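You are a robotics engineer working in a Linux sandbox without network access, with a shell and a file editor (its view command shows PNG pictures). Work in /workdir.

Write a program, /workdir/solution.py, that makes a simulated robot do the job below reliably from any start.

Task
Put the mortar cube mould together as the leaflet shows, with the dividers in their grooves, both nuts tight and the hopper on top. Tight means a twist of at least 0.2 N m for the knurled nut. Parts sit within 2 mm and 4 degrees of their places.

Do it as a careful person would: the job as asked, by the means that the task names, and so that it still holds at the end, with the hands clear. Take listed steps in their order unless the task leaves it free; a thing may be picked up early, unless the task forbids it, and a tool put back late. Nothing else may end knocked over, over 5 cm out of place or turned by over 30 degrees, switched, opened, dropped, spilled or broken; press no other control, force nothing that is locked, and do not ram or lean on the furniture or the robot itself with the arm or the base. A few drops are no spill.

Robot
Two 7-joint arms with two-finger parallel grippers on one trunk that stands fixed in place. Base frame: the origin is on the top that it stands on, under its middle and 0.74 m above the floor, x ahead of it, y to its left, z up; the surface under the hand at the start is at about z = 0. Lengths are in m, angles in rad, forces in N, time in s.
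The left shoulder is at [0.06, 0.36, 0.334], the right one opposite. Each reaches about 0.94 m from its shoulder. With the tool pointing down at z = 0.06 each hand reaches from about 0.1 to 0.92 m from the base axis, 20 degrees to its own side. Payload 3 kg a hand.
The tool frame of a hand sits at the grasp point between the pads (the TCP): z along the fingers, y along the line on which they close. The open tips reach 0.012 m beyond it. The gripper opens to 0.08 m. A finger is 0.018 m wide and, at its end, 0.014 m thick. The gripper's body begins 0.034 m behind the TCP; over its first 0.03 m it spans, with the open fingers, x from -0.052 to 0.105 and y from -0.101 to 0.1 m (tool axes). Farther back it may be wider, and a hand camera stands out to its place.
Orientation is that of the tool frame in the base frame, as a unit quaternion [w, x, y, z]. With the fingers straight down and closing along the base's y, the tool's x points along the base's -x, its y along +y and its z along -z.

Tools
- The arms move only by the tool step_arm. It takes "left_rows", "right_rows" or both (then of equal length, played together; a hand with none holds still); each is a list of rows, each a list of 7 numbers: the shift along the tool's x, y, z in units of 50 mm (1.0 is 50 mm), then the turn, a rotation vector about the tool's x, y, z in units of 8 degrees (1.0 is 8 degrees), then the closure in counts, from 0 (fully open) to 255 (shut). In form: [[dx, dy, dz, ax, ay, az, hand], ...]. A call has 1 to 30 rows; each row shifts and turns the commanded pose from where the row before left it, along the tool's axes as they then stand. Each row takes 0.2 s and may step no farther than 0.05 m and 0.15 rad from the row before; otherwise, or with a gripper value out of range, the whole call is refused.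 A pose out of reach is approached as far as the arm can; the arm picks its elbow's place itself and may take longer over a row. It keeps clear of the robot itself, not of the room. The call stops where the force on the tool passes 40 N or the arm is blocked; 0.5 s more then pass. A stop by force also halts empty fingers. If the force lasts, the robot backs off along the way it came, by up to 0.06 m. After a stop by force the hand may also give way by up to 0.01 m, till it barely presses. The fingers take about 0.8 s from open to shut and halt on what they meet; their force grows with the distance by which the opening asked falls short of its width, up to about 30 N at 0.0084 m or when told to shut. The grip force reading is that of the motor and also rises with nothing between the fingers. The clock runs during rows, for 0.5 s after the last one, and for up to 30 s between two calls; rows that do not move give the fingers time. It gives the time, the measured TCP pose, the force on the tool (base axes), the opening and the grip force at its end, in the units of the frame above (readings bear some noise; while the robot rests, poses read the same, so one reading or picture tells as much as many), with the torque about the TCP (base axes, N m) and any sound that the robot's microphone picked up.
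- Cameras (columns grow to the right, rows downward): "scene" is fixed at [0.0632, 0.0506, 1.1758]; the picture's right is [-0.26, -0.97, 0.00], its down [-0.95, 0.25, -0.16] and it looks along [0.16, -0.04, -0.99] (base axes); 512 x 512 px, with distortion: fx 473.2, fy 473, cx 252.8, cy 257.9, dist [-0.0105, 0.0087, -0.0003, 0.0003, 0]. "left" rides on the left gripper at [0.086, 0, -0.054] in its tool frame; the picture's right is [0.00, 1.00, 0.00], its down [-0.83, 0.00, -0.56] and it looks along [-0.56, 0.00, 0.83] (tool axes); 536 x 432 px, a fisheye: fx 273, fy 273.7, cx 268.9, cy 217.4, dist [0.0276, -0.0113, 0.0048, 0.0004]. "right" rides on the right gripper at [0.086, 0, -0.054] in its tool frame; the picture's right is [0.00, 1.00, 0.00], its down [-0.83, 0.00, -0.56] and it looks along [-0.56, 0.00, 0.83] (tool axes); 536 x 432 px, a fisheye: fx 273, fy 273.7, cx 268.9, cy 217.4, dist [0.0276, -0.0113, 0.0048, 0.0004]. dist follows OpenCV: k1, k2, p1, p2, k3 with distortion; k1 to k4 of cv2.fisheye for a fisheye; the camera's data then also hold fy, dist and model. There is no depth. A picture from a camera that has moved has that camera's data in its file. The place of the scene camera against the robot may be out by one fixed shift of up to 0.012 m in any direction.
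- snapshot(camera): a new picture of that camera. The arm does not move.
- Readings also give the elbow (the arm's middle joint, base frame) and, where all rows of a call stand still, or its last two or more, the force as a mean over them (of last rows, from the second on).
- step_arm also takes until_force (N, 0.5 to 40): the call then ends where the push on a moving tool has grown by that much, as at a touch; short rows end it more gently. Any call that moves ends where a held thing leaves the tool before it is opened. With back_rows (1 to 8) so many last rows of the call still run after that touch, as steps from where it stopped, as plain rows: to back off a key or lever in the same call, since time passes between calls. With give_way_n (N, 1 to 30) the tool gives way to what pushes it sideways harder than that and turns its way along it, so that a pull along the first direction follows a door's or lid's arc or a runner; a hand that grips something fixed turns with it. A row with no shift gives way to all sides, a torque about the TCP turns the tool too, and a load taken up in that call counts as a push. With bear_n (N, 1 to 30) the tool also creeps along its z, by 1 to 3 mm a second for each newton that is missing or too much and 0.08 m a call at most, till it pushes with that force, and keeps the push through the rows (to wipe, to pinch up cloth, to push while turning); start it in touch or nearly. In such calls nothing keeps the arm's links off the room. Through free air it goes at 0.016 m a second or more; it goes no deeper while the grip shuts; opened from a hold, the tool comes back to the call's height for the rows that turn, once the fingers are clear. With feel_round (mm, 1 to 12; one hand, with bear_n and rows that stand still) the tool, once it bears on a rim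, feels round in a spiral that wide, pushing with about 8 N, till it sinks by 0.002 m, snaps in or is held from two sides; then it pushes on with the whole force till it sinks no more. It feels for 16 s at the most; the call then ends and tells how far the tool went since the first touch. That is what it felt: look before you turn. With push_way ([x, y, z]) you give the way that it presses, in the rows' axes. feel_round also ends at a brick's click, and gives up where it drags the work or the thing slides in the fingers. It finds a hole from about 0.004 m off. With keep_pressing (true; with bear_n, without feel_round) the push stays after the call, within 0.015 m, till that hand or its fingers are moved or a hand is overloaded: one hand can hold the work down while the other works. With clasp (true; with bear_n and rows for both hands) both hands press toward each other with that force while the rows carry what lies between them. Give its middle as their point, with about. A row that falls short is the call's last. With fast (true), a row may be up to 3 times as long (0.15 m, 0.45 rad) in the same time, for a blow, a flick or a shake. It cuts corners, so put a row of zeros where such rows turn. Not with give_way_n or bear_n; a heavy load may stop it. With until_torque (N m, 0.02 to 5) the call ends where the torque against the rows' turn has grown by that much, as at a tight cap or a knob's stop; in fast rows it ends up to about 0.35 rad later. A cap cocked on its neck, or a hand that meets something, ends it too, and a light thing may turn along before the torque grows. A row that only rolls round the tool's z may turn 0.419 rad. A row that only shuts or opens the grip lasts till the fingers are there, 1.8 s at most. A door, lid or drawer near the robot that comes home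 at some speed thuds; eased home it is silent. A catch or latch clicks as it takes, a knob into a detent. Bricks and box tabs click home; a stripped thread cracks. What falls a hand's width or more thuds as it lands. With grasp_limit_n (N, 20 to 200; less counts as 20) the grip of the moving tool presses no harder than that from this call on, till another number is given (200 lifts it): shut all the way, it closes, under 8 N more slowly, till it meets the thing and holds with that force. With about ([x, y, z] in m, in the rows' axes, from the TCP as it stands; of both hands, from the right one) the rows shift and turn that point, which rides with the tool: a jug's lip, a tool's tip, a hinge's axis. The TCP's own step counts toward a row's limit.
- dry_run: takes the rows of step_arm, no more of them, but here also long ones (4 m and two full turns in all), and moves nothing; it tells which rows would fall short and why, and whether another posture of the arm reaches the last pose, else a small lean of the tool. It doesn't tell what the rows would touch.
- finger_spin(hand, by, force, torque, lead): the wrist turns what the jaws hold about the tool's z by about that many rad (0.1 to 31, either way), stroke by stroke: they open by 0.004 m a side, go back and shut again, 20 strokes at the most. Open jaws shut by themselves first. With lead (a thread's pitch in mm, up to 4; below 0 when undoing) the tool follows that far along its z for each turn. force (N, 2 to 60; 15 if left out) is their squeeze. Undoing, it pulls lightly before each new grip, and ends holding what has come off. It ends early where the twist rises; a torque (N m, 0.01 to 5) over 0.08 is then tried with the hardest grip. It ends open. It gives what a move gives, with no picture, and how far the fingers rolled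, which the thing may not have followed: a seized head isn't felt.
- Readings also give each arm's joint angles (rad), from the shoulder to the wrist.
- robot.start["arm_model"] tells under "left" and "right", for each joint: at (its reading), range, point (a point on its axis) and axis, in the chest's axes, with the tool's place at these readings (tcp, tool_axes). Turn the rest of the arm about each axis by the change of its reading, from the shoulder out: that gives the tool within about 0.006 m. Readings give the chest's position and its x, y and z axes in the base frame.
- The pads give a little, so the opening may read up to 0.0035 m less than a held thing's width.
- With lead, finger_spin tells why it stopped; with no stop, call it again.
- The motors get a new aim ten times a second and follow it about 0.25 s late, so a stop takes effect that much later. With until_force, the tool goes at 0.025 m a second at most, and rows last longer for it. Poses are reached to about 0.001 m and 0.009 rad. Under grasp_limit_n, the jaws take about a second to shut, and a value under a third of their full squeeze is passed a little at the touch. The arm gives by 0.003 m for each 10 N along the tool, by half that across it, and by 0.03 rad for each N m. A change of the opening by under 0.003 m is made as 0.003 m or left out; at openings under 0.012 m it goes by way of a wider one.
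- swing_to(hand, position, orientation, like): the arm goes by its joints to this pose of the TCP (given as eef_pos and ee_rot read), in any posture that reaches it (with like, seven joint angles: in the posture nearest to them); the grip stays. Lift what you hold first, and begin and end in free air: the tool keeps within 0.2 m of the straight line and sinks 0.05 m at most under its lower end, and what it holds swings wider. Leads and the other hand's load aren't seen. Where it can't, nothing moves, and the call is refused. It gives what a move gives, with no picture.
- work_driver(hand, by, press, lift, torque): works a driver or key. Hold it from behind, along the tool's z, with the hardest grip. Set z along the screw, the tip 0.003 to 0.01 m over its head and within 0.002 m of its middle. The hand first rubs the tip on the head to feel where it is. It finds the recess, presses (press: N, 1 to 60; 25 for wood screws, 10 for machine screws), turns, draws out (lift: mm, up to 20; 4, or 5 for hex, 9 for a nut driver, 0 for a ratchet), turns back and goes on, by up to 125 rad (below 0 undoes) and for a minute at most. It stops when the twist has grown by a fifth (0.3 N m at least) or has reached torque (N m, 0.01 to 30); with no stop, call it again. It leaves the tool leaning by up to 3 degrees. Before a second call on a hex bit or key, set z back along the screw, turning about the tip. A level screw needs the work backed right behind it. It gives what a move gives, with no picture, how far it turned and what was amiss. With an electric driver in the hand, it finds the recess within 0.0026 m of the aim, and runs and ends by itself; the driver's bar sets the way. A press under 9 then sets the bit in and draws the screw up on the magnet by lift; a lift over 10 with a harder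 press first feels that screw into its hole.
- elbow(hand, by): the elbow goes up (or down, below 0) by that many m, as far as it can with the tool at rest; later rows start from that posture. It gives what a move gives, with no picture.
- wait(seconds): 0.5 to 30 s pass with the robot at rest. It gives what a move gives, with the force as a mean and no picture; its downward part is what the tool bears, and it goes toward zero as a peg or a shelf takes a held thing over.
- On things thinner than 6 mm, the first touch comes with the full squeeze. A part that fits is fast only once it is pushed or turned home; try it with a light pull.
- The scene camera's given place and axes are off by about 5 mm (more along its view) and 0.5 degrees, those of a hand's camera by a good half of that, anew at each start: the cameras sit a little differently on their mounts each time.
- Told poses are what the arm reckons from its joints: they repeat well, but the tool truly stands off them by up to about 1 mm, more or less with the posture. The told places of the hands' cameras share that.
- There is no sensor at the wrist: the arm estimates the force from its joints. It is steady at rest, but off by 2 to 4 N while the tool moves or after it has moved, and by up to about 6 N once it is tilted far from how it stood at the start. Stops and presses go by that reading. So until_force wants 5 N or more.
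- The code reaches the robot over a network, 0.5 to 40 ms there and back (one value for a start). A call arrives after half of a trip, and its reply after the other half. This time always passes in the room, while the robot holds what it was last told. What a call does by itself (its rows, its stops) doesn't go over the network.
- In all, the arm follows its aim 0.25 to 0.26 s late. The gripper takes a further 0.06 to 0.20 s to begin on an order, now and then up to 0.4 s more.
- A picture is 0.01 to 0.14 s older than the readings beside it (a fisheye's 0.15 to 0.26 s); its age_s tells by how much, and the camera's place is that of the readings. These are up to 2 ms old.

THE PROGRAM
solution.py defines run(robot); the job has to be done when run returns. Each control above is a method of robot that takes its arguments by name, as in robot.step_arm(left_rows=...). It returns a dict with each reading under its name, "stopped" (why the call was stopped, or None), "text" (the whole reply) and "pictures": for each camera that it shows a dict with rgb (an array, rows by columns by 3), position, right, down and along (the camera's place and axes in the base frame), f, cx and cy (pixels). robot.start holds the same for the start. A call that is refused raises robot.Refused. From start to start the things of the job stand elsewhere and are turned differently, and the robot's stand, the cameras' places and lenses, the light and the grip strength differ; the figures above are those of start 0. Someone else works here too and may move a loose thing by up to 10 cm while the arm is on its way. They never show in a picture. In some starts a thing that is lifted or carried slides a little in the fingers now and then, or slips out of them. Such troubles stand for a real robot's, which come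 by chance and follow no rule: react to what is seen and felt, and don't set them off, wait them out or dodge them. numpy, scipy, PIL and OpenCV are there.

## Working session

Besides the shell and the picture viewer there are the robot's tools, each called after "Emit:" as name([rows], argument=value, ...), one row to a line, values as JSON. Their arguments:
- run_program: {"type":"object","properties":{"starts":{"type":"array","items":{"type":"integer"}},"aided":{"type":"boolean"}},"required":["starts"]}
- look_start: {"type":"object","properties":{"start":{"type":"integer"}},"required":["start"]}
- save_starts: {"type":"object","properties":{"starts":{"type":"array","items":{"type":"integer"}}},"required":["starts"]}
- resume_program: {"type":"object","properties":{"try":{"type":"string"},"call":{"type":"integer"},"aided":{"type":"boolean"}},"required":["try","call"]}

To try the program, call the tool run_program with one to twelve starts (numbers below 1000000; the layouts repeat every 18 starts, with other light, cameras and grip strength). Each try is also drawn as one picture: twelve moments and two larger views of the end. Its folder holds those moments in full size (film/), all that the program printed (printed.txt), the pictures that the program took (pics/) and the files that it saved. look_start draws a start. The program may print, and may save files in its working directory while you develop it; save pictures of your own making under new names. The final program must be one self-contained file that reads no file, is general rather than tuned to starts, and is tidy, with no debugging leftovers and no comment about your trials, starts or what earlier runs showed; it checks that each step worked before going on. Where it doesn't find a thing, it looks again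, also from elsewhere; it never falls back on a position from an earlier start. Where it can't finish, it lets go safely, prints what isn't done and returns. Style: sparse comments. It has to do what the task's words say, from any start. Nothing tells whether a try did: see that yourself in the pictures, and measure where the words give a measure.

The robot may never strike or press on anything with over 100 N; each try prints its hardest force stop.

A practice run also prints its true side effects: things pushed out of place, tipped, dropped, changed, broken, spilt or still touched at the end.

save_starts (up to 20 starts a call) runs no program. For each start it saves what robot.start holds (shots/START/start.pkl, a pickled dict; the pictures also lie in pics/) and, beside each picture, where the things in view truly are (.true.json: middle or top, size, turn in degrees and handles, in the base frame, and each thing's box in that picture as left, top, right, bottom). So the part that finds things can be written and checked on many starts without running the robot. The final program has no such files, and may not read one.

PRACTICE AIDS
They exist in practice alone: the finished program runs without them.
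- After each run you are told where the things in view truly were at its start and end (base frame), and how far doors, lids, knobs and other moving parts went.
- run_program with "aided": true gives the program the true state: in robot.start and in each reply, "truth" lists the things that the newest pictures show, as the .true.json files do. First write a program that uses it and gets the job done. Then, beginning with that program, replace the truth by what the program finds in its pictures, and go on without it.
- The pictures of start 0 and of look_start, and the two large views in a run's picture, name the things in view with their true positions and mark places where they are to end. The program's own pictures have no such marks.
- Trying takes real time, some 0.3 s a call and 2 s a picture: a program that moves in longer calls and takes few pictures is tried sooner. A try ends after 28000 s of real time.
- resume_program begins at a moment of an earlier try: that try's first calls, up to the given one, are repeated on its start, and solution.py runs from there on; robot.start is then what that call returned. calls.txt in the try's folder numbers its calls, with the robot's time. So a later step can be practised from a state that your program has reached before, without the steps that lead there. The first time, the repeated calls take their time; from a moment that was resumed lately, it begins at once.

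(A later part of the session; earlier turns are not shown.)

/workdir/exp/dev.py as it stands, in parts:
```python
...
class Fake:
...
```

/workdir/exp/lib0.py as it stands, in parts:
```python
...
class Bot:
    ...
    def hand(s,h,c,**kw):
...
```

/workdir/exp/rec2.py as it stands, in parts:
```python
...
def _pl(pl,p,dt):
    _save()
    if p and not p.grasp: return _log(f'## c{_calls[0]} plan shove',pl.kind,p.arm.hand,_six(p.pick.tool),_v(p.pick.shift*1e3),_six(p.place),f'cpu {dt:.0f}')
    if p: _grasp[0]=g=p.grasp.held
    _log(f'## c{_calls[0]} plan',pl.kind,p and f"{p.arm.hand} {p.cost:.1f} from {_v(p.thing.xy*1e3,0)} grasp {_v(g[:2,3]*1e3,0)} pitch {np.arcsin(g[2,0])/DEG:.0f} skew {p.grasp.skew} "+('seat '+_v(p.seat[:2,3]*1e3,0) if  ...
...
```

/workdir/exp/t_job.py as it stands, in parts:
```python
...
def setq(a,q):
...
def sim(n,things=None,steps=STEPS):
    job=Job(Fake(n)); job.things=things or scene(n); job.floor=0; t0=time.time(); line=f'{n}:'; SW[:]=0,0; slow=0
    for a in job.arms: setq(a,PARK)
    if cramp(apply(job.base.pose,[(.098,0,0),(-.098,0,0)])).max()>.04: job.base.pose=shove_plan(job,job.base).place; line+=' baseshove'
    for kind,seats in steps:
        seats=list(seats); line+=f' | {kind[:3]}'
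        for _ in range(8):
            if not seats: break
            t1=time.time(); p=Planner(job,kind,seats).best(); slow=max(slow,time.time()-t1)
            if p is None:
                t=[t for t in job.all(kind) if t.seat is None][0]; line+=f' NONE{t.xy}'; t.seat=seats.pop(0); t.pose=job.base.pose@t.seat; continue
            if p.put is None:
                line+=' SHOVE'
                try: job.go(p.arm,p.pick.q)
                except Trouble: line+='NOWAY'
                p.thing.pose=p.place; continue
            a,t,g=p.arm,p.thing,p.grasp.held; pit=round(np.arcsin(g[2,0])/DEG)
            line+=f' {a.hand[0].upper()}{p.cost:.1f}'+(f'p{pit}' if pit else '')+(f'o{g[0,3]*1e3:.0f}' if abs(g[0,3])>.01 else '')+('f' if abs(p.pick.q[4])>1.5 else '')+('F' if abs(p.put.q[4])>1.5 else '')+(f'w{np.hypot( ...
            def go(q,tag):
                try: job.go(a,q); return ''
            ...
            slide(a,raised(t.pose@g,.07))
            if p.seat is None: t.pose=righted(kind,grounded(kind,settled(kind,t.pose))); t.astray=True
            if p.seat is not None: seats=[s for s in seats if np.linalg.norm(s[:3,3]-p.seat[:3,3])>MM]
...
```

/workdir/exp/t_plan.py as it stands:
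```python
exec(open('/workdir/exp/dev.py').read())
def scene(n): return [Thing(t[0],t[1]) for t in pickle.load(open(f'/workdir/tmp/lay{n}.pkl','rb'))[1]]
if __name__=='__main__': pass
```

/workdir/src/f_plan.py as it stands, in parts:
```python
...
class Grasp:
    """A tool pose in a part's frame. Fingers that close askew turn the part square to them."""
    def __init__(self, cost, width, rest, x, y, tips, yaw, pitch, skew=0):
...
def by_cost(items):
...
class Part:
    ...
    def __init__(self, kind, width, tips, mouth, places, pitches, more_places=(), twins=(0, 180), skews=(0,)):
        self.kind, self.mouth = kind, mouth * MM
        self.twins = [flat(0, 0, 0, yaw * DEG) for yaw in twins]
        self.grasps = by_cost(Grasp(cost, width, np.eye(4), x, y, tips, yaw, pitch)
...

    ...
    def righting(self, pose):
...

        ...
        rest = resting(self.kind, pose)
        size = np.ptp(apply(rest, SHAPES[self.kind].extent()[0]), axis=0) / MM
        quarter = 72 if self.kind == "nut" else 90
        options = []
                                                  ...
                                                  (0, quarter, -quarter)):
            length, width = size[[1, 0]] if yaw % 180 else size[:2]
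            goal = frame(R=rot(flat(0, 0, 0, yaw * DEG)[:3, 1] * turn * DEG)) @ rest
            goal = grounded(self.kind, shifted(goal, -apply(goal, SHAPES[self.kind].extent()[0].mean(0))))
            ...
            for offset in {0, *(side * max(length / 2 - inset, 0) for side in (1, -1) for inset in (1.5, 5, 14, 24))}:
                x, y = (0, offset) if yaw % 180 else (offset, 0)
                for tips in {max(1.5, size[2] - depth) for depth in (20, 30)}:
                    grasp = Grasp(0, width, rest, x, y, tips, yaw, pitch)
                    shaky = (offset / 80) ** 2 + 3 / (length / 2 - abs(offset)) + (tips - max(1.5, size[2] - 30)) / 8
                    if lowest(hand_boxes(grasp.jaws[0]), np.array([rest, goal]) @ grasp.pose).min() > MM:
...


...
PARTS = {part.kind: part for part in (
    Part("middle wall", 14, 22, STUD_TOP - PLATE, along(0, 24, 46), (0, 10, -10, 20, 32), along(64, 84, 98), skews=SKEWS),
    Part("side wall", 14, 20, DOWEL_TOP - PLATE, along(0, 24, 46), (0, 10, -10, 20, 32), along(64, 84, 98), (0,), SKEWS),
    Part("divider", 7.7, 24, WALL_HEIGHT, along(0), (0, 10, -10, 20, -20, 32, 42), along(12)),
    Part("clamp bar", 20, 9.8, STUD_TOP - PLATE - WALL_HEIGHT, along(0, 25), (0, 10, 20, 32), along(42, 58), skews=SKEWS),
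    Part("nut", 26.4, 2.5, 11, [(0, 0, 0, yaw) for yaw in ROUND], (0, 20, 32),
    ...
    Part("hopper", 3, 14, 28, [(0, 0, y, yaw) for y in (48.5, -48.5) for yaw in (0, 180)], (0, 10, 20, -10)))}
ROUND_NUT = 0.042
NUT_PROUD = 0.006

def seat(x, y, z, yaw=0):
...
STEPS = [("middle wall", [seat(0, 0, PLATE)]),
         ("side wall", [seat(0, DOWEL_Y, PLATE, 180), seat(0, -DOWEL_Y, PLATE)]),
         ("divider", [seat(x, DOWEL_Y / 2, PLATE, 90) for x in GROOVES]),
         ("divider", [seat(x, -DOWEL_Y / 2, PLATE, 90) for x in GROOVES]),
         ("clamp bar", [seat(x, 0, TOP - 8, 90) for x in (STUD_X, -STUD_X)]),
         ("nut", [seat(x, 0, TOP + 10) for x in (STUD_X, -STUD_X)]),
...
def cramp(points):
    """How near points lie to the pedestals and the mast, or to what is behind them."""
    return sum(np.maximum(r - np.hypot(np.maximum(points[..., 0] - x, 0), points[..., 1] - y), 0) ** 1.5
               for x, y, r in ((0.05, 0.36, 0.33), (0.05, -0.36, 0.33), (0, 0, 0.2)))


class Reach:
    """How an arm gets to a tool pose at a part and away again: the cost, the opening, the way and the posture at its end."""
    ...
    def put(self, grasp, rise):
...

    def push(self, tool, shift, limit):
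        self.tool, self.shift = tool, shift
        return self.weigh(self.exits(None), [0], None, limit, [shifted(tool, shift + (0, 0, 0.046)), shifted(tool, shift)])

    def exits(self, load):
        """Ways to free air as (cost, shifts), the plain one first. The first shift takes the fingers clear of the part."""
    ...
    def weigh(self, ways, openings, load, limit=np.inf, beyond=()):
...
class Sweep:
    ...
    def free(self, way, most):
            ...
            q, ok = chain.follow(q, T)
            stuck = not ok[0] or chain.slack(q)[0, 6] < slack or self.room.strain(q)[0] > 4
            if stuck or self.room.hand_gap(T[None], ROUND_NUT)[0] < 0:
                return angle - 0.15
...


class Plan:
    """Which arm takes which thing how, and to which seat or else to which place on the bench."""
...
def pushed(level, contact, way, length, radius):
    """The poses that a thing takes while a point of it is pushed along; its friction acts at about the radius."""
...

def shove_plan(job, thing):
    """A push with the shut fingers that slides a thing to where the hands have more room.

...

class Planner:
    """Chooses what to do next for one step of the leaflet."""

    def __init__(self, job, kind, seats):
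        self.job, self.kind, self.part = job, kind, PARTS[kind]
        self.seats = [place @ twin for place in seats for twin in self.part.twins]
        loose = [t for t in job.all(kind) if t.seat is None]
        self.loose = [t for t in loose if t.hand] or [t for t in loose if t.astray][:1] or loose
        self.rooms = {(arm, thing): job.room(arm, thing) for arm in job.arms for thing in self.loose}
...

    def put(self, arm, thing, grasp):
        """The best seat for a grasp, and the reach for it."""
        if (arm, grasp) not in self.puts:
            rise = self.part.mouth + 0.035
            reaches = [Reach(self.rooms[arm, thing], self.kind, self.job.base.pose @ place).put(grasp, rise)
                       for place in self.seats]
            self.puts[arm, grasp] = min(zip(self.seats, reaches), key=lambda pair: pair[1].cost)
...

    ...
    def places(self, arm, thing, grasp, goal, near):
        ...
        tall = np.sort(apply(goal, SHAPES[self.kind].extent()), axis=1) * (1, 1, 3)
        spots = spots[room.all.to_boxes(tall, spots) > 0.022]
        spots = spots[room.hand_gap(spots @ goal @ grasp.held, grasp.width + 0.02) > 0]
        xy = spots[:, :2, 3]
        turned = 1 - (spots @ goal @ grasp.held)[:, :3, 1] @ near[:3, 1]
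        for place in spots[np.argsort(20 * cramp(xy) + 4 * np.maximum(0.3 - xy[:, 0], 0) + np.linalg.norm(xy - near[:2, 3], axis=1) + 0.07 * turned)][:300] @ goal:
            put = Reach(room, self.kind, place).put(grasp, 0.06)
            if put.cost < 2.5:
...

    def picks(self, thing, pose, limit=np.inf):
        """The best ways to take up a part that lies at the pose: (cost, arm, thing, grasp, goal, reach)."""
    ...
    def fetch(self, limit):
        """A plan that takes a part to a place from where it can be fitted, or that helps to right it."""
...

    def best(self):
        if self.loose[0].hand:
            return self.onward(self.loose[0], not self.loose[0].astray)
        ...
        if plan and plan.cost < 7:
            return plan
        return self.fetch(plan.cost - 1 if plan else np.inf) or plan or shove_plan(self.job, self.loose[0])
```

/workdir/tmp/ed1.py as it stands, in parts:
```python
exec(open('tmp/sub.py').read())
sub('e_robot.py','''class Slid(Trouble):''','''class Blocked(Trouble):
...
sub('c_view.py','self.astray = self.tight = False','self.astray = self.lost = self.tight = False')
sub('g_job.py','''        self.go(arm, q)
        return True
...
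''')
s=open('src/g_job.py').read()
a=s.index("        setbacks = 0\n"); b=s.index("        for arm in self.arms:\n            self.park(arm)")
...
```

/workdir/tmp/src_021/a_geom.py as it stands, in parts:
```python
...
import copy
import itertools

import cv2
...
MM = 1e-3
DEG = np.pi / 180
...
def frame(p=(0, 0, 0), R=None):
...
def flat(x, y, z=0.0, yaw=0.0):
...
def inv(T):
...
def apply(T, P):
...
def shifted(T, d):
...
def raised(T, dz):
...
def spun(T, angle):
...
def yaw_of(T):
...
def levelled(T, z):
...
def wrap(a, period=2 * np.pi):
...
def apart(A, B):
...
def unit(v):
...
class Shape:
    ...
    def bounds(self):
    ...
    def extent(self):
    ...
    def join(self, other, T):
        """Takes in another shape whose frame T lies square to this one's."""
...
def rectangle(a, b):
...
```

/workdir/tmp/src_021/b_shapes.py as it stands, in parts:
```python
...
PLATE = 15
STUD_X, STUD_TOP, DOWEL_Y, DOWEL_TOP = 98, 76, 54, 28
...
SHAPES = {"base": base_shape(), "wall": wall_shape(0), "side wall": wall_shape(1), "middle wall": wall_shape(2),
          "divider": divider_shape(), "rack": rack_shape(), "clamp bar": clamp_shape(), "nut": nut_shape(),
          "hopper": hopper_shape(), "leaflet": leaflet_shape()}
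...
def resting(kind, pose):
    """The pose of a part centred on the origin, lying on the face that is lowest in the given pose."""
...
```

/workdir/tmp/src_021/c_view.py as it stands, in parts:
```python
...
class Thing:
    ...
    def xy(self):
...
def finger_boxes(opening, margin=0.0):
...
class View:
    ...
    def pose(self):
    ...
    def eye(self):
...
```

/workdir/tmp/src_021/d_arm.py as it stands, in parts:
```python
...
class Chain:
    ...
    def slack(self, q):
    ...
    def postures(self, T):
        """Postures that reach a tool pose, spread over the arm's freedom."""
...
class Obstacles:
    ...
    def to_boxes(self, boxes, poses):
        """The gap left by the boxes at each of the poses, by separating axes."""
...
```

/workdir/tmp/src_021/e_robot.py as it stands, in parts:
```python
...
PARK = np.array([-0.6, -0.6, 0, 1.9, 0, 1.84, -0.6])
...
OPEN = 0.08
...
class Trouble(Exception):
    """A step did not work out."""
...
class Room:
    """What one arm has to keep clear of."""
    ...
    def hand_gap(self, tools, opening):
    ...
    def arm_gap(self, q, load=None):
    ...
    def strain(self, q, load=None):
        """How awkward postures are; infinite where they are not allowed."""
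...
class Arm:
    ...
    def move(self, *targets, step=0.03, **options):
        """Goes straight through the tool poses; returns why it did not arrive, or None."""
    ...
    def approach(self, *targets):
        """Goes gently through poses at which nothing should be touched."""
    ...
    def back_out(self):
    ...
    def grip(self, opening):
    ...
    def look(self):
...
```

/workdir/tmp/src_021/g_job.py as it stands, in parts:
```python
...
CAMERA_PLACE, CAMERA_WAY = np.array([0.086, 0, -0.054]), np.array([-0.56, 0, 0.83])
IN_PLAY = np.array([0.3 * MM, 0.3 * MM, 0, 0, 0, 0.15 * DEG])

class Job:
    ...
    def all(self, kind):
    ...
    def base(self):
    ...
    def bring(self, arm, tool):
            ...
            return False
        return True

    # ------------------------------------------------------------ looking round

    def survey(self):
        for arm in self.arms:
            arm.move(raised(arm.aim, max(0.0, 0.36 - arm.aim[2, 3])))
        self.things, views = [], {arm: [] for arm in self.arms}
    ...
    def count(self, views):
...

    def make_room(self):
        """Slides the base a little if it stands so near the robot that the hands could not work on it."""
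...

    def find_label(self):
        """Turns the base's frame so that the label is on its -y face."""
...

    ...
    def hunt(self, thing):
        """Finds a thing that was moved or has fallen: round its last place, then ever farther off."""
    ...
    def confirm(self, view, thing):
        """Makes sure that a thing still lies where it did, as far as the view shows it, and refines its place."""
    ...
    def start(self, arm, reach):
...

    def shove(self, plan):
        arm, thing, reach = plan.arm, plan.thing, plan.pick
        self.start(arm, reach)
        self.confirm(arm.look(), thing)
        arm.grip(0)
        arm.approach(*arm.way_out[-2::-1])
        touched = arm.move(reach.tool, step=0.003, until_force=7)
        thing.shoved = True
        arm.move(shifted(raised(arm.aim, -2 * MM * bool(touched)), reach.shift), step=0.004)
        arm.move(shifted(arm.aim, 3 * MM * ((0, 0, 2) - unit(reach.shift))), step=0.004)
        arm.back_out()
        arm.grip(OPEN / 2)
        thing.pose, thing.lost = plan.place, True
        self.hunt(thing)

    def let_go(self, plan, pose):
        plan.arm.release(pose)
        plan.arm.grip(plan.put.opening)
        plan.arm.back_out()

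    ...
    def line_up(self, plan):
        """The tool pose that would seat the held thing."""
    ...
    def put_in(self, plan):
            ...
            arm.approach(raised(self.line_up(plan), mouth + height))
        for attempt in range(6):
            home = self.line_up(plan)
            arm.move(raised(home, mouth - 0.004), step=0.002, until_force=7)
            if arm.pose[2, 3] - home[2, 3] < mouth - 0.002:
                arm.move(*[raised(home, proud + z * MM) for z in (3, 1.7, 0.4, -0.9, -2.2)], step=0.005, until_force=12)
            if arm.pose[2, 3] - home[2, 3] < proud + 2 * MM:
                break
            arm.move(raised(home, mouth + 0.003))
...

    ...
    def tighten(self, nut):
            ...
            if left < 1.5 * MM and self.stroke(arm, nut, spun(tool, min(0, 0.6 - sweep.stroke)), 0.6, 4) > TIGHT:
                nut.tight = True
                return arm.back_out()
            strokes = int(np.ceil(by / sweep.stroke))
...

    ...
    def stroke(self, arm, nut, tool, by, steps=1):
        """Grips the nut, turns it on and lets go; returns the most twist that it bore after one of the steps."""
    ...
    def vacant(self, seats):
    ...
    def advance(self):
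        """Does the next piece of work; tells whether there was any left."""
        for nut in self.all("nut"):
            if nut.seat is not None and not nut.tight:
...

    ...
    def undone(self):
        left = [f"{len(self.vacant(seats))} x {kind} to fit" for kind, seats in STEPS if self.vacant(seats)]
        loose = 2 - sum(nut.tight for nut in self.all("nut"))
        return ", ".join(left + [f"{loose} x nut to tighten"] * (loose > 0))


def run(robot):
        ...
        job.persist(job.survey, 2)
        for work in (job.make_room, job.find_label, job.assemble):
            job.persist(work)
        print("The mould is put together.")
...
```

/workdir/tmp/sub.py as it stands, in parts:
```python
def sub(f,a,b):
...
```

```bash
cd /workdir && export OMP_NUM_THREADS=1 && grep -n 'shoved' src/*.py; sed -n 1,24p src/c_view.py; cat > tmp/ed.py <<'E'
exec(open('tmp/sub.py').read())
s=open('src/f_plan.py').read()
a=s.index('def shove_plan'); b=s.index('class Planner')
s=s[:a]+'''def shove_plan(job, thing, origin=None):
    """A push with the shut fingers that slides a thing to where the hands have more room, never toward the robot.

    With an origin, the thing has to stay close to that pose."""
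    rest = resting(thing.kind, thing.pose)
    level = levelled(thing.pose @ inv(rest), 0)
    half = np.ptp(apply(rest, thing.shape.extent()[0]), axis=0) / 2
    corners = np.c_[rectangle(*half[:2]), np.zeros(4)]
    contacts = [flat(0, 0, 0, side * np.pi / 2) @ frame((-half[side % 2], offset, min(half[2] / 2, 5 * MM)))
                for side in range(4) for offset in {end * max(half[1 - side % 2] - 0.012, 0) for end in (0, 1, -1)}]
    if thing is job.base:
        contacts += [seat(x, y, PLATE + 2, yaw) for x, y in rectangle(STUD_X, DOWEL_Y) for yaw in range(0, 360, 30)]
    rooms, options, best = [job.room(arm, thing) for arm in job.arms], [], None
    for contact, length in itertools.product(contacts, (0.015, 0.03, 0.045, 0.06, 0.09)):
        way = (level @ contact)[:3, 0]
        poses = pushed(level, contact[:3, 3], way, length, 0.6 * np.hypot(*half[:2]))
        gaps = rooms[0].all.to_boxes(thing.shape.bounds(), poses @ rest)
        gain = (cramp(apply(level, corners)) - cramp(apply(poses[-1], corners))).mean() + (gaps[-1] - gaps[0]) / 6
        distance, angle = (0, 0) if origin is None else apart(origin, poses[-1] @ rest)
        free = gaps.min() >= min(gaps[0] - MM, 0.008 if thing is job.base else -0.003)
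        if gain > 0.002 and free and way[0] > -0.3 and distance < 0.044 and angle < 22 * DEG:
            options.append((-300 * gain, level @ contact, length, poses[-1] @ rest))
    for cost, contact, length, end in sorted(options, key=lambda option: option[0]):
        for pitch, yaw, room in itertools.product((0, 20, -20, 32, -32, 45, 55), range(0, 360, 30), rooms):
            slant = (pitch / 45) ** 2 + 1.5 * (yaw % 90 > 0)
            limit = (best.cost if best else 8) - cost - slant
            if limit > 0:
                reach = Reach(room, thing.kind, thing.pose)
                tool = contact @ Grasp(0, 0, np.eye(4), 0, 0, 0, yaw, pitch).pose
                while reach.own.to_boxes(finger_boxes(0), raised(tool, 2.5 * MM)[None])[0] < 0.003:
                    tool = shifted(tool, -MM * contact[:3, 0])
                if reach.push(tool, (length + 0.005) * contact[:3, 0], limit).cost < limit:
                    best = Plan(cost + slant + reach.cost, room.arm, thing, None, reach, None, place=end)
    return best


def workable(job):
    """Whether a hand can get at every seat of the base."""
    rooms = [Room(arm, [job.base] + job.all("leaflet"), other_q=PARK) for arm in job.arms]
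    return all(any(Reach(room, kind, job.base.pose @ place).put(grasp, PARTS[kind].rise).cost < 4
                   for grasp in PARTS[kind].grasps for room in rooms) for kind, seats in STEPS for place in seats)


'''+s[b:]
open('src/f_plan.py','w').write(s)
sub('f_plan.py','''        self.kind, self.mouth = kind, mouth * MM
''','''        self.kind, self.mouth, self.rise = kind, mouth * MM, (mouth + 35) * MM
''')
sub('f_plan.py','''            rise = self.part.mouth + 0.035
            reaches = [Reach(self.rooms[arm, thing], self.kind, self.job.base.pose @ place).put(grasp, rise)
''','''            reaches = [Reach(self.rooms[arm, thing], self.kind, self.job.base.pose @ place).put(grasp, self.part.rise)
''')
sub('f_plan.py','''        size = np.ptp(apply(rest, SHAPES[self.kind].extent()[0]), axis=0) / MM
        quarter''','''        boxes = np.sort(apply(rest, SHAPES[self.kind].bounds()), axis=1) / MM
        size = np.ptp(boxes, axis=(0, 1))
        quarter''')
sub('f_plan.py','''            length, width = size[[1, 0]] if yaw % 180 else size[:2]
''','''            axes = [1, 0] if yaw % 180 else [0, 1]
            length, width = size[axes]
''')
sub('f_plan.py','''                x, y = (0, offset) if yaw % 180 else (offset, 0)
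                for tips in {max(1.5, size[2] - depth) for depth in (20, 30)}:
                    grasp = Grasp(0, width, rest, x, y, tips, yaw, pitch)
''','''                beside = np.maximum(boxes[:, 0, axes[0]] - offset, offset - boxes[:, 1, axes[0]])
                gripped, grazed = (boxes[beside < reach, :, axes[1]] for reach in (4, 15))
                x, y = np.array([offset, (gripped.min() + gripped.max()) / 2])[axes]
                for tips in {max(1.5, size[2] - depth) for depth in (20, 30) if len(gripped) == len(grazed)}:
                    grasp = Grasp(0, np.ptp(gripped), rest, x, y, tips, yaw, pitch)
''')
sub('f_plan.py','''            stuck = not ok[0] or chain.slack(q)[0, 6] < slack or self.room.strain(q)[0] > 4
''','''            rolled = chain.slack(self.q - way * angle * chain.mirror[1])[6]
            stuck = not ok[0] or chain.slack(q)[0, 6] < slack or rolled < 0.05 or self.room.strain(q)[0] > 4
''')
s=open('src/g_job.py').read()
a=s.index('    def make_room'); b=s.index('    def find_label')
s=s[:a]+'''    def make_room(self, origin):
        """Slides the base a little if it stands so near the robot that the hands could not work on it."""
        for _ in range(4):
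            plan = None if workable(self) else shove_plan(self, self.base, origin)
            if plan is None:
                return
            self.shove(plan)

'''+s[b:]
a=s.index('    def shove(self'); b=s.index('    def let_go')
s=s[:a]+'''    def shove(self, plan):
        arm, thing, reach = plan.arm, plan.thing, plan.pick
        tool = inv(thing.pose) @ reach.tool
        self.start(arm, reach)
        self.confirm(arm.look(), thing)
        before = thing.pose
        arm.grip(0)
        arm.approach(*arm.way_out[-2::-1], before @ tool)
        arm.move(shifted(arm.aim, reach.shift), step=0.004)
        arm.move(shifted(arm.aim, -(0.004 + apart(arm.aim, arm.pose)[0]) * unit(reach.shift)), step=0.004)
        arm.back_out()
        arm.grip(OPEN / 2)
        thing.pose, thing.lost = plan.place, True
        self.hunt(thing)
        if apart(before, thing.pose)[0] < 0.004:
            raise Trouble(f"the {thing.kind} does not slide")

'''+s[b:]
open('src/g_job.py','w').write(s)
sub('g_job.py','''        for attempt in range(6):
            home = self.line_up(plan)
''','''        for x, y in PROBES:
            home = self.line_up(plan)
            home = shifted(home, levelled(home, 0)[:3, :2] @ (x * MM, y * MM))
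''')
sub('g_job.py','''< proud + 2 * MM:
''','''< min(proud + 3.5 * MM, (proud + mouth) / 2):
''')
sub('g_job.py','''IN_PLAY = np''','''PROBES = ((0, 0), (0, 0), (1.2, 0), (-1.2, 0), (0, 0.8), (0, -0.8), (2.4, 0), (-2.4, 0))
IN_PLAY = np''')
sub('g_job.py','''                nut.tight = True
''','''                self.stroke(arm, nut, spun(tool, min(0, 1.2 - sweep.stroke)), min(sweep.stroke, 1.2))
                nut.tight = True
''')
sub('g_job.py','''        """Does the next piece of work; tells whether there was any left."""
''','''        """Does the next piece of work, if there is any left, and returns its plan."""
''')
sub('g_job.py','''                return True
        return False

    def assemble(self):
        while self.advance():
            pass
''','''                return plan
        return None

    def assemble(self):
        detours = 0
        for plan in iter(self.advance, None):
            detours = detours + 1 if plan.seat is None else 0
            if detours > 6:
                raise Trouble(f"the {plan.thing.kind} cannot be brought to its place")
''')
sub('g_job.py','''        left = [f"{len(self.vacant(seats))} x {kind} to fit" for kind, seats in STEPS if self.vacant(seats)]
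        loose = 2 - sum(nut.tight for nut in self.all("nut"))
        return ", ".join(left + [f"{loose} x nut to tighten"] * (loose > 0))
''','''        left = [f"{kind} to fit" for kind, seats in STEPS for _ in self.vacant(seats)]
        left += ["nut to tighten"] * (2 - sum(nut.tight for nut in self.all("nut")))
        return ", ".join(f"{left.count(item)} x {item}" for item in dict.fromkeys(left))
''')
sub('g_job.py','''        for work in (job.make_room, job.find_label, job.assemble):
''','''        for work in (functools.partial(job.make_room, job.base.pose), job.find_label, job.assemble):
''')
sub('a_geom.py','import itertools\n','import functools\nimport itertools\n')
E
python tmp/ed.py; grep -n 'shoved' src/*.py
```

```text
src/c_view.py:13:        self.astray = self.lost = self.tight = self.shoved = False
src/g_job.py:133:        if cramp(apply(self.base.pose, [(x * MM, 0, 0) for x in (STUD_X, -STUD_X)])).max() > 0.04 and not self.base.shoved:
src/g_job.py:306:        thing.shoved = True


# ---------------------------------------------------------------- pictures and edge fitting

class Thing:
    """A shape at a pose: in the base frame, or in the tool frame of the hand that holds it."""

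    def __init__(self, kind, pose, shape=None):
        self.kind, self.pose = kind, pose
        self.shape = shape or SHAPES[kind]
        self.hand = None
        self.seat = None
        self.astray = self.lost = self.tight = self.shoved = False
        self.need = 0.42

    @property
    def xy(self):
        return self.pose[:2, 3]

    def step(self, v):
        """Shifts it and turns it about its own origin, along the axes in which its pose is given."""
        self.pose = frame(self.pose[:3, 3] + v[:3], rot(v[3:]) @ self.pose[:3, :3])


src/c_view.py:13:        self.astray = self.lost = self.tight = self.shoved = False
```

```bash
cd /workdir && export OMP_NUM_THREADS=1 && cat > tmp/ed.py <<'E'
exec(open('tmp/sub.py').read())
sub('c_view.py',' = self.shoved = False',' = False')
sub('g_job.py','''        arm.move(shifted(arm.aim, reach.shift), step=0.004)
        arm.move(shifted(arm.aim, -(0.004 + apart(arm.aim, arm.pose)[0]) * unit(reach.shift)), step=0.004)
''','''        end = shifted(arm.aim, reach.shift)
        arm.move(end, step=0.004)
        arm.move(shifted(arm.aim, -min(0.004 + apart(end, arm.pose)[0], 0.015) * unit(reach.shift)), step=0.004)
        arm.aim = arm.pose
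''')
E
python tmp/ed.py; sed -i "s/    if cramp(apply(job.base.pose.*/    o=job.base.pose\n    for _ in range(4):\n        if workable(job): break\n        p=shove_plan(job,job.base,o); job.base.pose=between(job.base.pose,p.place,.7); line+=f' baseshove{p.arm.hand} {six(p.pick.tool)} {p.pick.shift*1e3} {six(job.base.pose)[[0,1,5]]*(1e3,1e3,57.3)}'/; s/line+=' SHOVE'/line+=f' SHOVE{p.arm.hand}{six(p.pick.tool)}{p.pick.shift*1e3}'/" exp/t_job.py; (python exp/t_job.py 4 > tmp/o1 2>&1; python tmp/d6.py 0 >> tmp/o1 2>&1) & python exp/t_job.py 10; python tmp/d6.py 1; wait; cat tmp/o1
```

```text
10: | mid L0.3 | sid L0.0 R0.3 | div L1.0 L1.0 L1.0 L0.0 | div R1.0 R0.0 R1.0 R0.0 | cla L1.4p10 NONE[-0.    0.22] | nut R0.0 R0.9p20 | hop L0.1 | 103s max plan 20s swings 42 34rad
(1, 0, 0) [ 0.25 -0.32] 1: | sid R10.4o85> R1.8p-45o94F> R0.3 | 9s max plan 5s swings 12 12rad
(1, 0, 0) [ 0.24 -0.17] 1: | div L10.8o-17f> L2.6p-64> L0.0 | 5s max plan 3s swings 13 10rad
(0, 1, 0) [ 0.21 -0.17] 1: | div L3.1p-64F> L0.0 | 4s max plan 3s swings 7 5rad
(1, 0, 0) [0.45 0.21] 1: | cla R9.0F> L4.0p45o-53> L0.0 | 5s max plan 2s swings 13 11rad
(2, 0, 0) [0.44 0.22] 1: | cla R9.0p26F> L3.6p45o-53> L0.2 | 4s max plan 2s swings 12 11rad
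(0, 1, 0) [0.31 0.35] 1: | nut L2.6p45F> L0.7 | 6s max plan 4s swings 6 9rad
4: baseshoveleft [ 0.41  0.32  0.03 -0.   -2.79 -0.  ] [ -0.22 -65.     0.  ] [306.46 277.58 136.35] baseshoveright [ 0.41  0.27  0.03  0.45 -3.11 -0.  ] [  9.85 -33.59   0.  ] [315.81 267.91 130.7 ] | mid R2.3p20w6 | sid L0.5p10 L1.6p20 | div R1.0 R1.0 R1.1 R1.3 | div L2.7p20 L4.1p32 L4.4p32 L4.9p32w6 | cla L1.1 L3.9p32 | nut L0.2 L0.5p20> L2.9p32 | hop R0.1 | 155s max plan 21s swings 51 49rad
(1, 0, 0) [0.34 0.33] 0: | sid R8.9> L1.9p45o94F> L0.3 | 9s max plan 6s swings 18 13rad
(1, 0, 0) [0.25 0.08] 0: | div L4.4p64w6> R2.2p-20 | 8s max plan 5s swings 9 14rad
(0, 1, 0) [ 0.26 -0.13] 0: | div L3.8p-64> R2.2p-20 | 8s max plan 5s swings 8 9rad
(1, 0, 0) [0.36 0.27] 0: | cla R9.0> L3.7p45o53> R0.0 | 8s max plan 3s swings 15 13rad
(2, 0, 0) [0.36 0.28] 0: | cla R9.0p26> L5.3p45o53f> L0.2 | 6s max plan 4s swings 12 14rad
(0, 1, 0) [0.5 0.1] 0: | nut L10.4p90> L1.8p64> L0.0 | 13s max plan 10s swings 10 6rad
```

```bash
cd /workdir && export OMP_NUM_THREADS=1 && cat > tmp/ed.py <<'E'
exec(open('tmp/sub.py').read())
sub('f_plan.py','''    return sum(np.maximum(r - np.hypot(np.maximum(points[..., 0] - x, 0), points[..., 1] - y), 0) ** 1.5
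               for x, y, r in ((0.05, 0.36, 0.33), (0.05, -0.36, 0.33), (0, 0, 0.2)))
''','''    near = sum(np.maximum(r - np.hypot(np.maximum(points[..., 0] - x, 0), points[..., 1] - y), 0) ** 1.5
               for x, y, r in ((0.05, 0.36, 0.33), (0.05, -0.36, 0.33), (0, 0, 0.2)))
    return near + 0.2 * np.maximum(0.3 - points[..., 0], 0)
''')
sub('f_plan.py','''        for place in spots[np.argsort(20 * cramp(xy) + 4 * np.maximum(0.3 - xy[:, 0], 0) + np.linalg.norm(xy - near[:2, 3], axis=1) + 0.07 * turned)][:300] @ goal:
''','''        order = np.argsort(20 * cramp(xy) + np.linalg.norm(xy - near[:2, 3], axis=1) + 0.07 * turned)
        for place in spots[order[:300]] @ goal:
''')
E
python tmp/ed.py; (python exp/t_job.py 4 > tmp/o1 2>&1) & python exp/t_job.py 10;  wait; cat tmp/o1
```

```text
10: | mid L0.3 | sid L0.0 R0.3 | div L1.0 L1.0 L1.0 L0.0 | div R1.0 R0.0 R1.0 R0.0 | cla L1.4p10 SHOVEleft[-0.1   0.22  0.02 -2.63 -0.73 -1.09][49.99  1.07  0.  ] NONE[0.04 0.22] | nut R0.0 R0.9p20 | hop L0.1 | 121s max plan 24s swings 47 41rad
4: baseshoveleft [ 0.23  0.39  0.03 -0.   -2.36 -0.  ] [65.   -0.22  0.  ] [321.39 284.22 137.23] | mid R2.3p20w6 | sid L0.6p10 L1.6p20 | div R1.0 R1.0 R1.2 R2.0p10 | div L2.7p20 L4.1p32 L4.5p32 L4.4p-32o-12w6> L2.2p20 | cla L1.1 L4.1p32 | nut L0.2 L0.5p20> L2.9p32 | hop R0.1 | 152s max plan 20s swings 54 58rad
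```

```bash
cd /workdir && export OMP_NUM_THREADS=1 && cat > tmp/s4.py <<'E'
exec(open('/workdir/exp/t_job.py').read().split("if __name__=='__main__':\n    for n")[0])
ts=[t for t in scene(10) if 'wall' not in t.kind and t.kind!='divider' and (t.kind!='nut' or sys.argv[1]=='1') and not (t.kind=='clamp bar' and t.xy[0]>.2)]
job=Job(Fake(10)); job.things=ts; job.floor=0
for a in job.arms: setq(a,PARK)
th=job.all('clamp bar')[0]
for p in ((45,220,0),(60,220,0),(75,220,0),(90,220,0),(120,220,0),(45,225,-15),(0,230,-15),(0,200,15),(30,200,0),(0,180,0)):
    th.pose=seat(p[0],p[1],0,p[2]); t0=time.time(); pl=Planner(job,'clamp bar',STEPS[4][1])
    ks=sorted(pl.picks(th,th.pose),key=lambda k:k[0])
    print(p,[(round(k[0],1),k[1].hand,round(k[3].held[0,3]*1e3),round(np.arcsin(k[3].held[2,0])/DEG),k[3].skew) for k in ks[:3]],round(time.time()-t0),flush=True)
E
python tmp/s4.py 0 > tmp/o1 & python tmp/s4.py 1; wait; echo; cat tmp/o1
```

```text
(45, 220, 0) [] 2
(60, 220, 0) [] 1
(75, 220, 0) [] 1
(90, 220, 0) [] 1
(120, 220, 0) [(np.float64(2.4), 'right', 58, 26, 0), (np.float64(2.7), 'right', 58, 32, 0), (np.float64(2.9), 'right', 58, 20, 0)] 3
(45, 225, -15) [] 1
(0, 230, -15) [] 1
(0, 200, 15) [(np.float64(4.4), 'left', -58, 45, 0), (np.float64(5.1), 'left', -58, 55, 0)] 4
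(30, 200, 0) [(np.float64(7.6), 'left', 0, 55, -45), (np.float64(7.7), 'right', 0, 55, -45)] 5
(0, 180, 0) [(np.float64(4.2), 'left', -42, -32, 25), (np.float64(4.3), 'left', -42, 32, 25), (np.float64(4.3), 'left', -58, -32, 25)] 20

(45, 220, 0) [] 2
(60, 220, 0) [] 2
(75, 220, 0) [(np.float64(8.8), 'right', -25, 55, -45), (np.float64(8.9), 'left', -25, 55, -45)] 3
(90, 220, 0) [(np.float64(6.0), 'right', 58, 55, 0), (np.float64(6.0), 'left', 58, 55, 0)] 3
(120, 220, 0) [(np.float64(2.2), 'right', 58, 26, 0), (np.float64(2.4), 'right', 58, 32, 0), (np.float64(2.8), 'right', 58, 20, 0)] 5
(45, 225, -15) [] 1
(0, 230, -15) [] 1
(0, 200, 15) [(np.float64(4.4), 'left', -58, 45, 0), (np.float64(5.1), 'left', -58, 55, 0)] 4
(30, 200, 0) [(np.float64(7.6), 'left', 0, 55, -45), (np.float64(7.7), 'right', 0, 55, -45)] 5
(0, 180, 0) [(np.float64(4.2), 'left', -42, -32, 25), (np.float64(4.3), 'left', -42, 32, 25), (np.float64(4.3), 'left', -58, -32, 25)] 19
```

```bash
cd /workdir && export OMP_NUM_THREADS=1 && cat > tmp/ed.py <<'E'
exec(open('tmp/sub.py').read())
sub('f_plan.py','''        for pitch, yaw, room in itertools.product((0, 20, -20, 32, -32, 45, 55), range(0, 360, 30), rooms):
            slant = (pitch / 45) ** 2 + 1.5 * (yaw % 90 > 0)
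            limit = (best.cost if best else 8) - cost - slant
            if limit > 0:
                reach = Reach(room, thing.kind, thing.pose)
                tool = contact @ Grasp(0, 0, np.eye(4), 0, 0, 0, yaw, pitch).pose
                while reach.own.to_boxes(finger_boxes(0), raised(tool, 2.5 * MM)[None])[0] < 0.003:
                    tool = shifted(tool, -MM * contact[:3, 0])
                if reach.push(tool, (length + 0.005) * contact[:3, 0], limit).cost < limit:
                    best = Plan(cost + slant + reach.cost, room.arm, thing, None, reach, None, place=end)
''','''        for grasp, room in itertools.product(PUSHES, rooms):
            limit = (best.cost if best else 8) - cost - grasp.cost / 4
            if limit < 0:
                break
            reach, tool = Reach(room, thing.kind, thing.pose), contact @ grasp.pose
            tools = np.array([shifted(tool, -back * MM * contact[:3, 0]) for back in range(0, 40, 2)])
            clear = reach.own.to_boxes(finger_boxes(grasp.width), tools) > 2 * MM
            if clear.any() and reach.push(tools[clear][0], grasp.width, (length + 0.005) * contact[:3, 0], limit).cost < limit:
                best = Plan(cost + grasp.cost / 4 + reach.cost, room.arm, thing, grasp, reach, None, place=end)
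''')
sub('f_plan.py','seat(x, y, PLATE + 2, yaw)','seat(x, y, PLATE + 3.5, yaw)')
sub('f_plan.py','''    def push(self, tool, shift, limit):
        self.tool, self.shift = tool, shift
        return self.weigh(self.exits(None), [0], None, limit, [shifted(tool, shift + (0, 0, 0.046)), shifted(tool, shift)])
''','''    def push(self, tool, opening, shift, limit):
        self.tool, self.shift = tool, shift
        beyond = [shifted(tool, shift + (0, 0, 0.046)), shifted(tool, shift)]
        return self.weigh(self.exits(None), [opening], None, limit, beyond)
''')
sub('f_plan.py','''ROUND_NUT = 0.042
''','''# Pushes along x: with the shut fingers, or with the rear finger of the open hand as a hook.
PUSHES = by_cost(Grasp(6 * (yaw % 90 > 0) + width / 20, width, np.eye(4), width / 2 * abs(np.sin(yaw * DEG)),
                       -width / 2 * np.cos(yaw % 180 * DEG), 0, yaw, pitch) for width in (0, 76)
                 for yaw in range(0, 360, 30) for pitch in (0, 20, -20, 32, -32, 45, 55) if not width or 50 < yaw % 180 < 130)
ROUND_NUT = 0.042
''')
sub('f_plan.py','A push with the shut fingers that slides','A push that slides')
sub('g_job.py','''        before = thing.pose
        arm.grip(0)
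''','''        before = thing.pose
        arm.grip(reach.opening)
''')
E
python tmp/ed.py; sed -i 's/if p and not p.grasp:/if p and not p.put:/' exp/rec2.py; (python exp/t_job.py 4 > tmp/o1 2>&1) & python exp/t_job.py 10;  wait; cat tmp/o1
```

```text
10: | mid L0.3 | sid L0.0 R0.3 | div L1.0 L1.0 L1.0 L0.0 | div R1.0 R0.0 R1.0 R0.0 | cla L1.4p10 SHOVEleft[-0.09  0.22  0.02 -2.63 -0.73 -1.09][49.99  1.07  0.  ] NONE[0.04 0.22] | nut R0.0 R0.9p20 | hop L0.1 | 113s max plan 19s swings 47 41rad
4: baseshoveleft [ 0.41  0.32  0.03 -0.   -2.79 -0.  ] [ -0.22 -65.     0.  ] [306.46 277.58 136.35] baseshoveright [ 0.41  0.27  0.03  0.45 -3.11 -0.  ] [  9.85 -33.59   0.  ] [315.81 267.91 130.7 ] | mid R2.3p20w6 | sid L0.5p10 L1.6p20 | div R1.0 R1.0 R1.1 R1.3 | div L2.7p20 L4.1p32 L4.4p32 L4.9p32w6 | cla L1.1 L3.9p32 | nut L0.2 L0.5p20> L2.9p32 | hop R0.1 | 133s max plan 22s swings 51 49rad
```

```bash
cd /workdir && export OMP_NUM_THREADS=1 && cat > tmp/s2.py <<'E'
exec(open('/workdir/exp/t_job.py').read().split("if __name__=='__main__':\n    for n")[0])
ts=[t for t in scene(10) if 'wall' not in t.kind and t.kind!='divider']
job=Job(Fake(10)); job.things=ts; job.floor=0
for a in job.arms: setq(a,PARK)
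th=min(job.all('clamp bar'),key=lambda t:t.xy[0])
th.pose=flat(float(sys.argv[1]),.22,0,wrap(yaw_of(th.pose),np.pi))
rest=resting(th.kind,th.pose); level=levelled(th.pose@inv(rest),0)
half = np.ptp(apply(rest, th.shape.extent()[0]), axis=0) / 2
rooms=[job.room(a,th) for a in job.arms]
t0=time.time()
for side,off in ((0,0),(3,.056),(3,-.056),(3,.064),(3,-.064),(1,-.056)):
    contact=level@flat(0,0,0,side*np.pi/2)@frame((-half[side%2],off,8*MM)); 
    out=[]
    for g,room in itertools.product(PUSHES,rooms):
        reach,tool=Reach(room,th.kind,th.pose),contact@g.pose
        tools = np.array([shifted(tool, -back * MM * contact[:3, 0]) for back in range(0, 40, 2)])
        clear = reach.own.to_boxes(finger_boxes(g.width), tools) > 2 * MM
        if not clear.any(): continue
        tool=tools[clear][0]; hg=room.hand_gap(tool[None],g.width)[0]
        if hg<-.01: continue
        ag=[]
        for T in (tool,shifted(tool,.035*contact[:3,0])):
            q=room.arm.chain.postures(T); ag.append(round(room.arm_gap(q).max()*1e3) if len(q) else -99)
        c=reach.push(tool,g.width,.035*contact[:3,0],20).cost
        out.append((min(round(hg*1e3),*ag),round(hg*1e3),ag,round(float(c),1),room.arm.hand[0],round(g.width*1e3),round(np.arcsin(tool[2,0])/DEG),round(yaw_of(tool)/DEG)))
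    print(side,off,*sorted(out)[::-1][:5],sep='\n   ',flush=True)
E
python tmp/s2.py 0.045 > tmp/o1 & python tmp/s2.py 0; wait; echo; cat tmp/o1
```

```text
0
   0
   (17, 24, [29, 17], 0.7, 'l', 0, -32, -119)
   (10, 29, [15, 10], 3.3, 'l', 0, -32, -89)
   (10, 22, [32, 10], 0.6, 'l', 0, 45, 31)
   (8, 23, [11, 8], inf, 'l', 76, -32, -119)
   (7, 23, [10, 7], 3.3, 'l', 76, 32, 61)
3
   0.056
   (-12, 4, [-12, 13], inf, 'r', 0, -32, -89)
   (-12, 4, [-12, 13], inf, 'l', 0, -32, -89)
   (-19, -3, [-19, -5], inf, 'l', 76, 55, 31)
   (-20, -5, [-20, 3], inf, 'l', 76, 45, 31)
   (-25, 3, [-25, 9], inf, 'l', 0, -20, -89)
3
   -0.056
   (5, 5, [5, 5], inf, 'l', 76, 45, 31)
   (-4, 6, [-4, -2], inf, 'r', 0, -32, -89)
   (-4, 6, [-4, -3], inf, 'l', 0, -32, -89)
   (-4, 4, [-4, 23], inf, 'l', 76, 32, 31)
   (-4, 4, [-4, 23], inf, 'l', 76, -32, -149)
3
   0.064
   (-12, 3, [-12, 18], inf, 'r', 0, -32, -89)
   (-12, 3, [-12, 18], inf, 'l', 0, -32, -89)
   (-19, -3, [-19, 12], inf, 'r', 76, 55, 151)
   (-19, -3, [-19, 12], inf, 'l', 76, 55, 151)
   (-20, -4, [-20, -5], inf, 'l', 76, 55, 31)
3
   -0.064
   (3, 7, [12, 3], inf, 'l', 76, 45, 31)
   (3, 6, [3, 25], 2.8, 'l', 76, -32, -149)
   (3, 6, [3, 25], 2.2, 'l', 76, 32, 31)
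   (-3, 6, [-2, -3], inf, 'l', 0, -32, -89)
   (-4, -3, [-4, 23], inf, 'l', 0, -32, -119)
1
   -0.056
   (1, 5, [1, 2], 3.3, 'r', 0, -32, -89)
   (0, 22, [33, 0], inf, 'r', 0, -32, -59)
   (0, 22, [33, 0], inf, 'l', 0, -32, -59)
   (-2, -2, [14, 5], inf, 'r', 0, 55, 121)
   (-2, -2, [14, 5], inf, 'l', 0, 55, 121)

0
   0
   (10, 28, [10, 11], 3.2, 'r', 0, -32, -89)
   (10, 23, [15, 10], inf, 'l', 0, -32, -119)
   (9, 28, [9, 10], inf, 'l', 0, -32, -89)
   (5, 21, [5, 8], inf, 'l', 76, -32, -119)
   (0, 28, [6, 0], inf, 'l', 0, -20, -89)
3
   0.056
   (-9, -9, [-1, 24], inf, 'r', 76, 45, 151)
   (-9, -9, [-1, 24], inf, 'l', 76, 45, 151)
   (-10, 2, [-10, 16], inf, 'r', 76, 32, 151)
   (-10, 2, [-10, 16], inf, 'r', 76, -32, -29)
   (-10, 2, [-10, 16], inf, 'l', 76, 32, 151)
3
   -0.056
   (-3, 6, [-3, -2], inf, 'r', 0, -32, -89)
   (-13, -7, [-13, -7], inf, 'l', 0, 45, 61)
   (-16, 6, [-16, -6], inf, 'l', 0, -20, -89)
   (-17, -2, [-17, -7], inf, 'l', 76, 55, 31)
   (-18, 6, [-16, -18], inf, 'r', 0, -20, -89)
3
   0.064
   (-3, 4, [-3, 22], inf, 'r', 76, 32, 151)
   (-3, 4, [-3, 22], inf, 'r', 76, -32, -29)
   (-3, 4, [-3, 22], inf, 'l', 76, 32, 151)
   (-3, 4, [-3, 22], inf, 'l', 76, -32, -29)
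   (-9, -9, [6, 31], inf, 'r', 76, 45, 151)
3
   -0.064
   (-3, 6, [-3, -2], inf, 'r', 0, -32, -89)
   (-3, 6, [-3, -3], inf, 'l', 0, -32, -89)
   (-9, -7, [-9, -8], inf, 'l', 0, 45, 61)
   (-12, -2, [-10, -12], inf, 'l', 76, 55, 31)
   (-15, 0, [-15, 3], inf, 'l', 76, 45, 31)
1
   -0.056
   (3, 3, [41, 9], inf, 'l', 0, -32, -59)
   (3, 3, [41, 9], 2.1, 'r', 0, -32, -59)
   (3, 3, [30, 3], inf, 'l', 0, -32, -89)
   (3, 3, [30, 3], 2.5, 'r', 0, -32, -89)
   (0, 3, [26, 0], inf, 'r', 0, 45, 151)
```

```bash
cd /workdir && export OMP_NUM_THREADS=1 && cat > tmp/ed.py <<'E'
exec(open('tmp/sub.py').read())
sub('f_plan.py','else -0.003)','else -0.007)')
sub('f_plan.py','max(half[1 - side % 2] - 0.012, 0) for end in (0, 1, -1)}]','(half[1 - side % 2] - 0.005) for end in (0, 1, -1)}]')
E
python tmp/ed.py; cat > tmp/s5.py <<'E'
__name__='x'
exec(open('/workdir/exp/t_job.py').read().split("if __name__=='__main__':\n    for n")[0])
for p in eval(sys.argv[1]):
    ts=[t for t in scene(10) if 'wall' not in t.kind and t.kind!='divider' and not (t.kind=='clamp bar' and t.xy[0]>.2)]
    [t for t in ts if t.kind=='clamp bar'][0].pose=seat(p[0],p[1],0,p[2]); print(p,end=' ')
    sim(10,ts,[('clamp bar',STEPS[4][1][:1])])
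E
python tmp/s5.py "(0,220,1),(55,220,5),(70,222,0),(30,215,-10)" > tmp/o1 & python tmp/s5.py "(90,222,0),(40,218,10),(80,228,12),(0,-220,0)"; wait; cat tmp/o1
```

```text
(90, 222, 0) 10: | cla NONE[0.09 0.22] | 19s max plan 19s swings 0 0rad
(40, 218, 10) 10: | cla SHOVEleft[-0.05  0.2   0.02 -2.52 -0.92 -1.04][34.47  6.08  0.  ] SHOVEleft[-0.02  0.2   0.02  2.41 -2.02  0.  ][19.7   3.47  0.  ] SHOVEleft[-0.01  0.2   0.02  1.82 -2.56 -0.  ][19.65  3.72  0.  ] NONE[0.1  0.23] | 122s max plan 39s swings 9 9rad
(80, 228, 12) 10: | cla NONE[0.08 0.23] | 27s max plan 26s swings 0 0rad
(0, -220, 0) 10: | cla SHOVEright[-0.09 -0.23  0.02  2.25 -1.3   0.93][95.  0.  0.] L3.7p45o58F> L0.1 | 19s max plan 11s swings 13 13rad
(0, 220, 1) 10: | cla SHOVEleft[-0.09  0.22  0.02 -2.63 -0.73 -1.09][34.99  0.61  0.  ] SHOVEleft[-0.06  0.22  0.02 -2.25 -1.29 -0.93][35.   -0.33  0.  ] NONE[0.06 0.22] | 84s max plan 32s swings 5 5rad
(55, 220, 5) 10: | cla SHOVEleft[-0.04  0.21  0.02 -2.33 -1.49 -0.67][19.92  1.74  0.  ] NONE[0.07 0.22] | 53s max plan 29s swings 3 3rad
(70, 222, 0) 10: | cla SHOVEleft[-0.02  0.23  0.02 -2.25 -1.3  -0.93][20.  0.  0.] NONE[0.08 0.22] | 44s max plan 20s swings 3 4rad
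(30, 215, -10) 10: | cla SHOVEleft[-0.06  0.23  0.02 -2.39 -1.11 -0.99][34.47 -6.08  0.  ] R6.6p55o58Fw6> L0.1 | 17s max plan 11s swings 13 16rad
```

```bash
cd /workdir && export OMP_NUM_THREADS=1 && cat > tmp/ed.py <<'E'
exec(open('tmp/sub.py').read())
sub('f_plan.py','else -0.007)','else -0.003)')
sub('f_plan.py','''    def __init__(self, job, kind, seats):
        self.job, self.kind, self.part = job, kind, PARTS[kind]
        self.seats = [place @ twin for place in seats for twin in self.part.twins]
        loose = [t for t in job.all(kind) if t.seat is None]
''','''    def __init__(self, job, kind, seats, only=None, away_from=(np.inf, np.inf)):
        self.job, self.kind, self.part, self.away_from = job, kind, PARTS[kind], away_from
        self.seats = [place @ twin for place in seats for twin in self.part.twins]
        loose = [only] if only else [t for t in job.all(kind) if t.seat is None]
''')
sub('f_plan.py','''        spots = spots[room.all.to_boxes(tall, spots) > 0.022]
''','''        spots = spots[np.linalg.norm(spots[:, :2, 3] - self.away_from, axis=1) > 0.3]
        spots = spots[room.all.to_boxes(tall, spots) > 0.022]
''')
sub('f_plan.py','''    def best(self):
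''','''    def clearing(self, thing):
        """A plan that takes away a loose part that lies close to the thing."""
        edges = cKDTree(apply(thing.pose, thing.shape.points))
        gaps = {t: edges.query(apply(t.pose, t.shape.points))[0].min() for t in self.job.things
                if t.kind in PARTS and t.kind != "divider" and t.seat is None and t is not thing}
        for other in sorted(gaps, key=gaps.get):
            plan = gaps[other] < 0.1 and Planner(self.job, other.kind, dict(STEPS)[other.kind], other, thing.xy).fetch(np.inf)
            if plan:
                return plan
        return None

    def best(self):
''')
sub('f_plan.py','''        return self.fetch(plan.cost - 1 if plan else np.inf) or plan or shove_plan(self.job, self.loose[0])
''','''        plan = self.fetch(plan.cost - 1 if plan else np.inf) or plan
        return plan or self.clearing(self.loose[0]) or shove_plan(self.job, self.loose[0])
''')
E
python tmp/ed.py; sed -i "s/t.pose=righted(kind,grounded(kind,settled(kind,t.pose)))/t.pose=righted(t.kind,grounded(t.kind,settled(t.kind,t.pose)))/" exp/t_job.py
python tmp/s5.py "(0,220,1),(55,220,5),(70,222,0),(30,215,-10)" > tmp/o1 & python tmp/s5.py "(90,222,0),(40,218,10),(80,228,12),(75,232,6)"; wait; cat tmp/o1
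```

```text
(90, 222, 0) 10: | cla R0.6p-10> R6.0p55o58w6> L0.2 | 10s max plan 7s swings 10 8rad
(40, 218, 10) 10: | cla R0.1p-10> SHOVEleft[-0.05  0.21  0.02 -2.52 -0.92 -1.04][34.47  6.08  0.  ] SHOVEright[ 0.12  0.21  0.02 -0.44 -2.32 -0.18][ 13.99 -93.96   0.  ] R1.6p20o25 | 76s max plan 38s swings 14 15rad
(80, 228, 12) 10: | cla R0.1p-10> SHOVEright[ 0.13  0.22  0.02 -0.37 -2.33 -0.15][ 19.75 -92.92   0.  ] R1.9p20o25 | 36s max plan 19s swings 6 4rad
(75, 232, 6) 10: | cla R0.1p-10> SHOVEright[ 0.12  0.22  0.02 -0.49 -2.31 -0.2 ][  9.93 -94.48   0.  ] R2.8p32o25 | 31s max plan 17s swings 7 5rad
(0, 220, 1) 10: | cla R0.1p-10> SHOVEleft[-0.09  0.22  0.02 -2.63 -0.73 -1.09][34.99  0.61  0.  ] SHOVEleft[-0.06  0.22  0.02 -2.25 -1.29 -0.93][65.   -0.61  0.  ] R4.0p45o58> L0.2 | 84s max plan 35s swings 25 25rad
(55, 220, 5) 10: | cla R0.1p-10> SHOVEright[ 0.1   0.21  0.02 -0.51 -2.31 -0.21][  5.67 -64.75   0.  ] R3.1p20o25w6 | 45s max plan 32s swings 7 4rad
(70, 222, 0) 10: | cla R0.1p-10> SHOVEright[ 0.11  0.21  0.02 -2.91  0.78  0.51][ -0. -65.   0.] R2.4p20o25 | 40s max plan 26s swings 7 4rad
(30, 215, -10) 10: | cla R0.1p-10> SHOVEleft[-0.02  0.2   0.02 -2.55 -1.19 -0.73][ 93.56 -16.5    0.  ] R1.6p-10o58> L0.1 | 33s max plan 17s swings 16 17rad
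```

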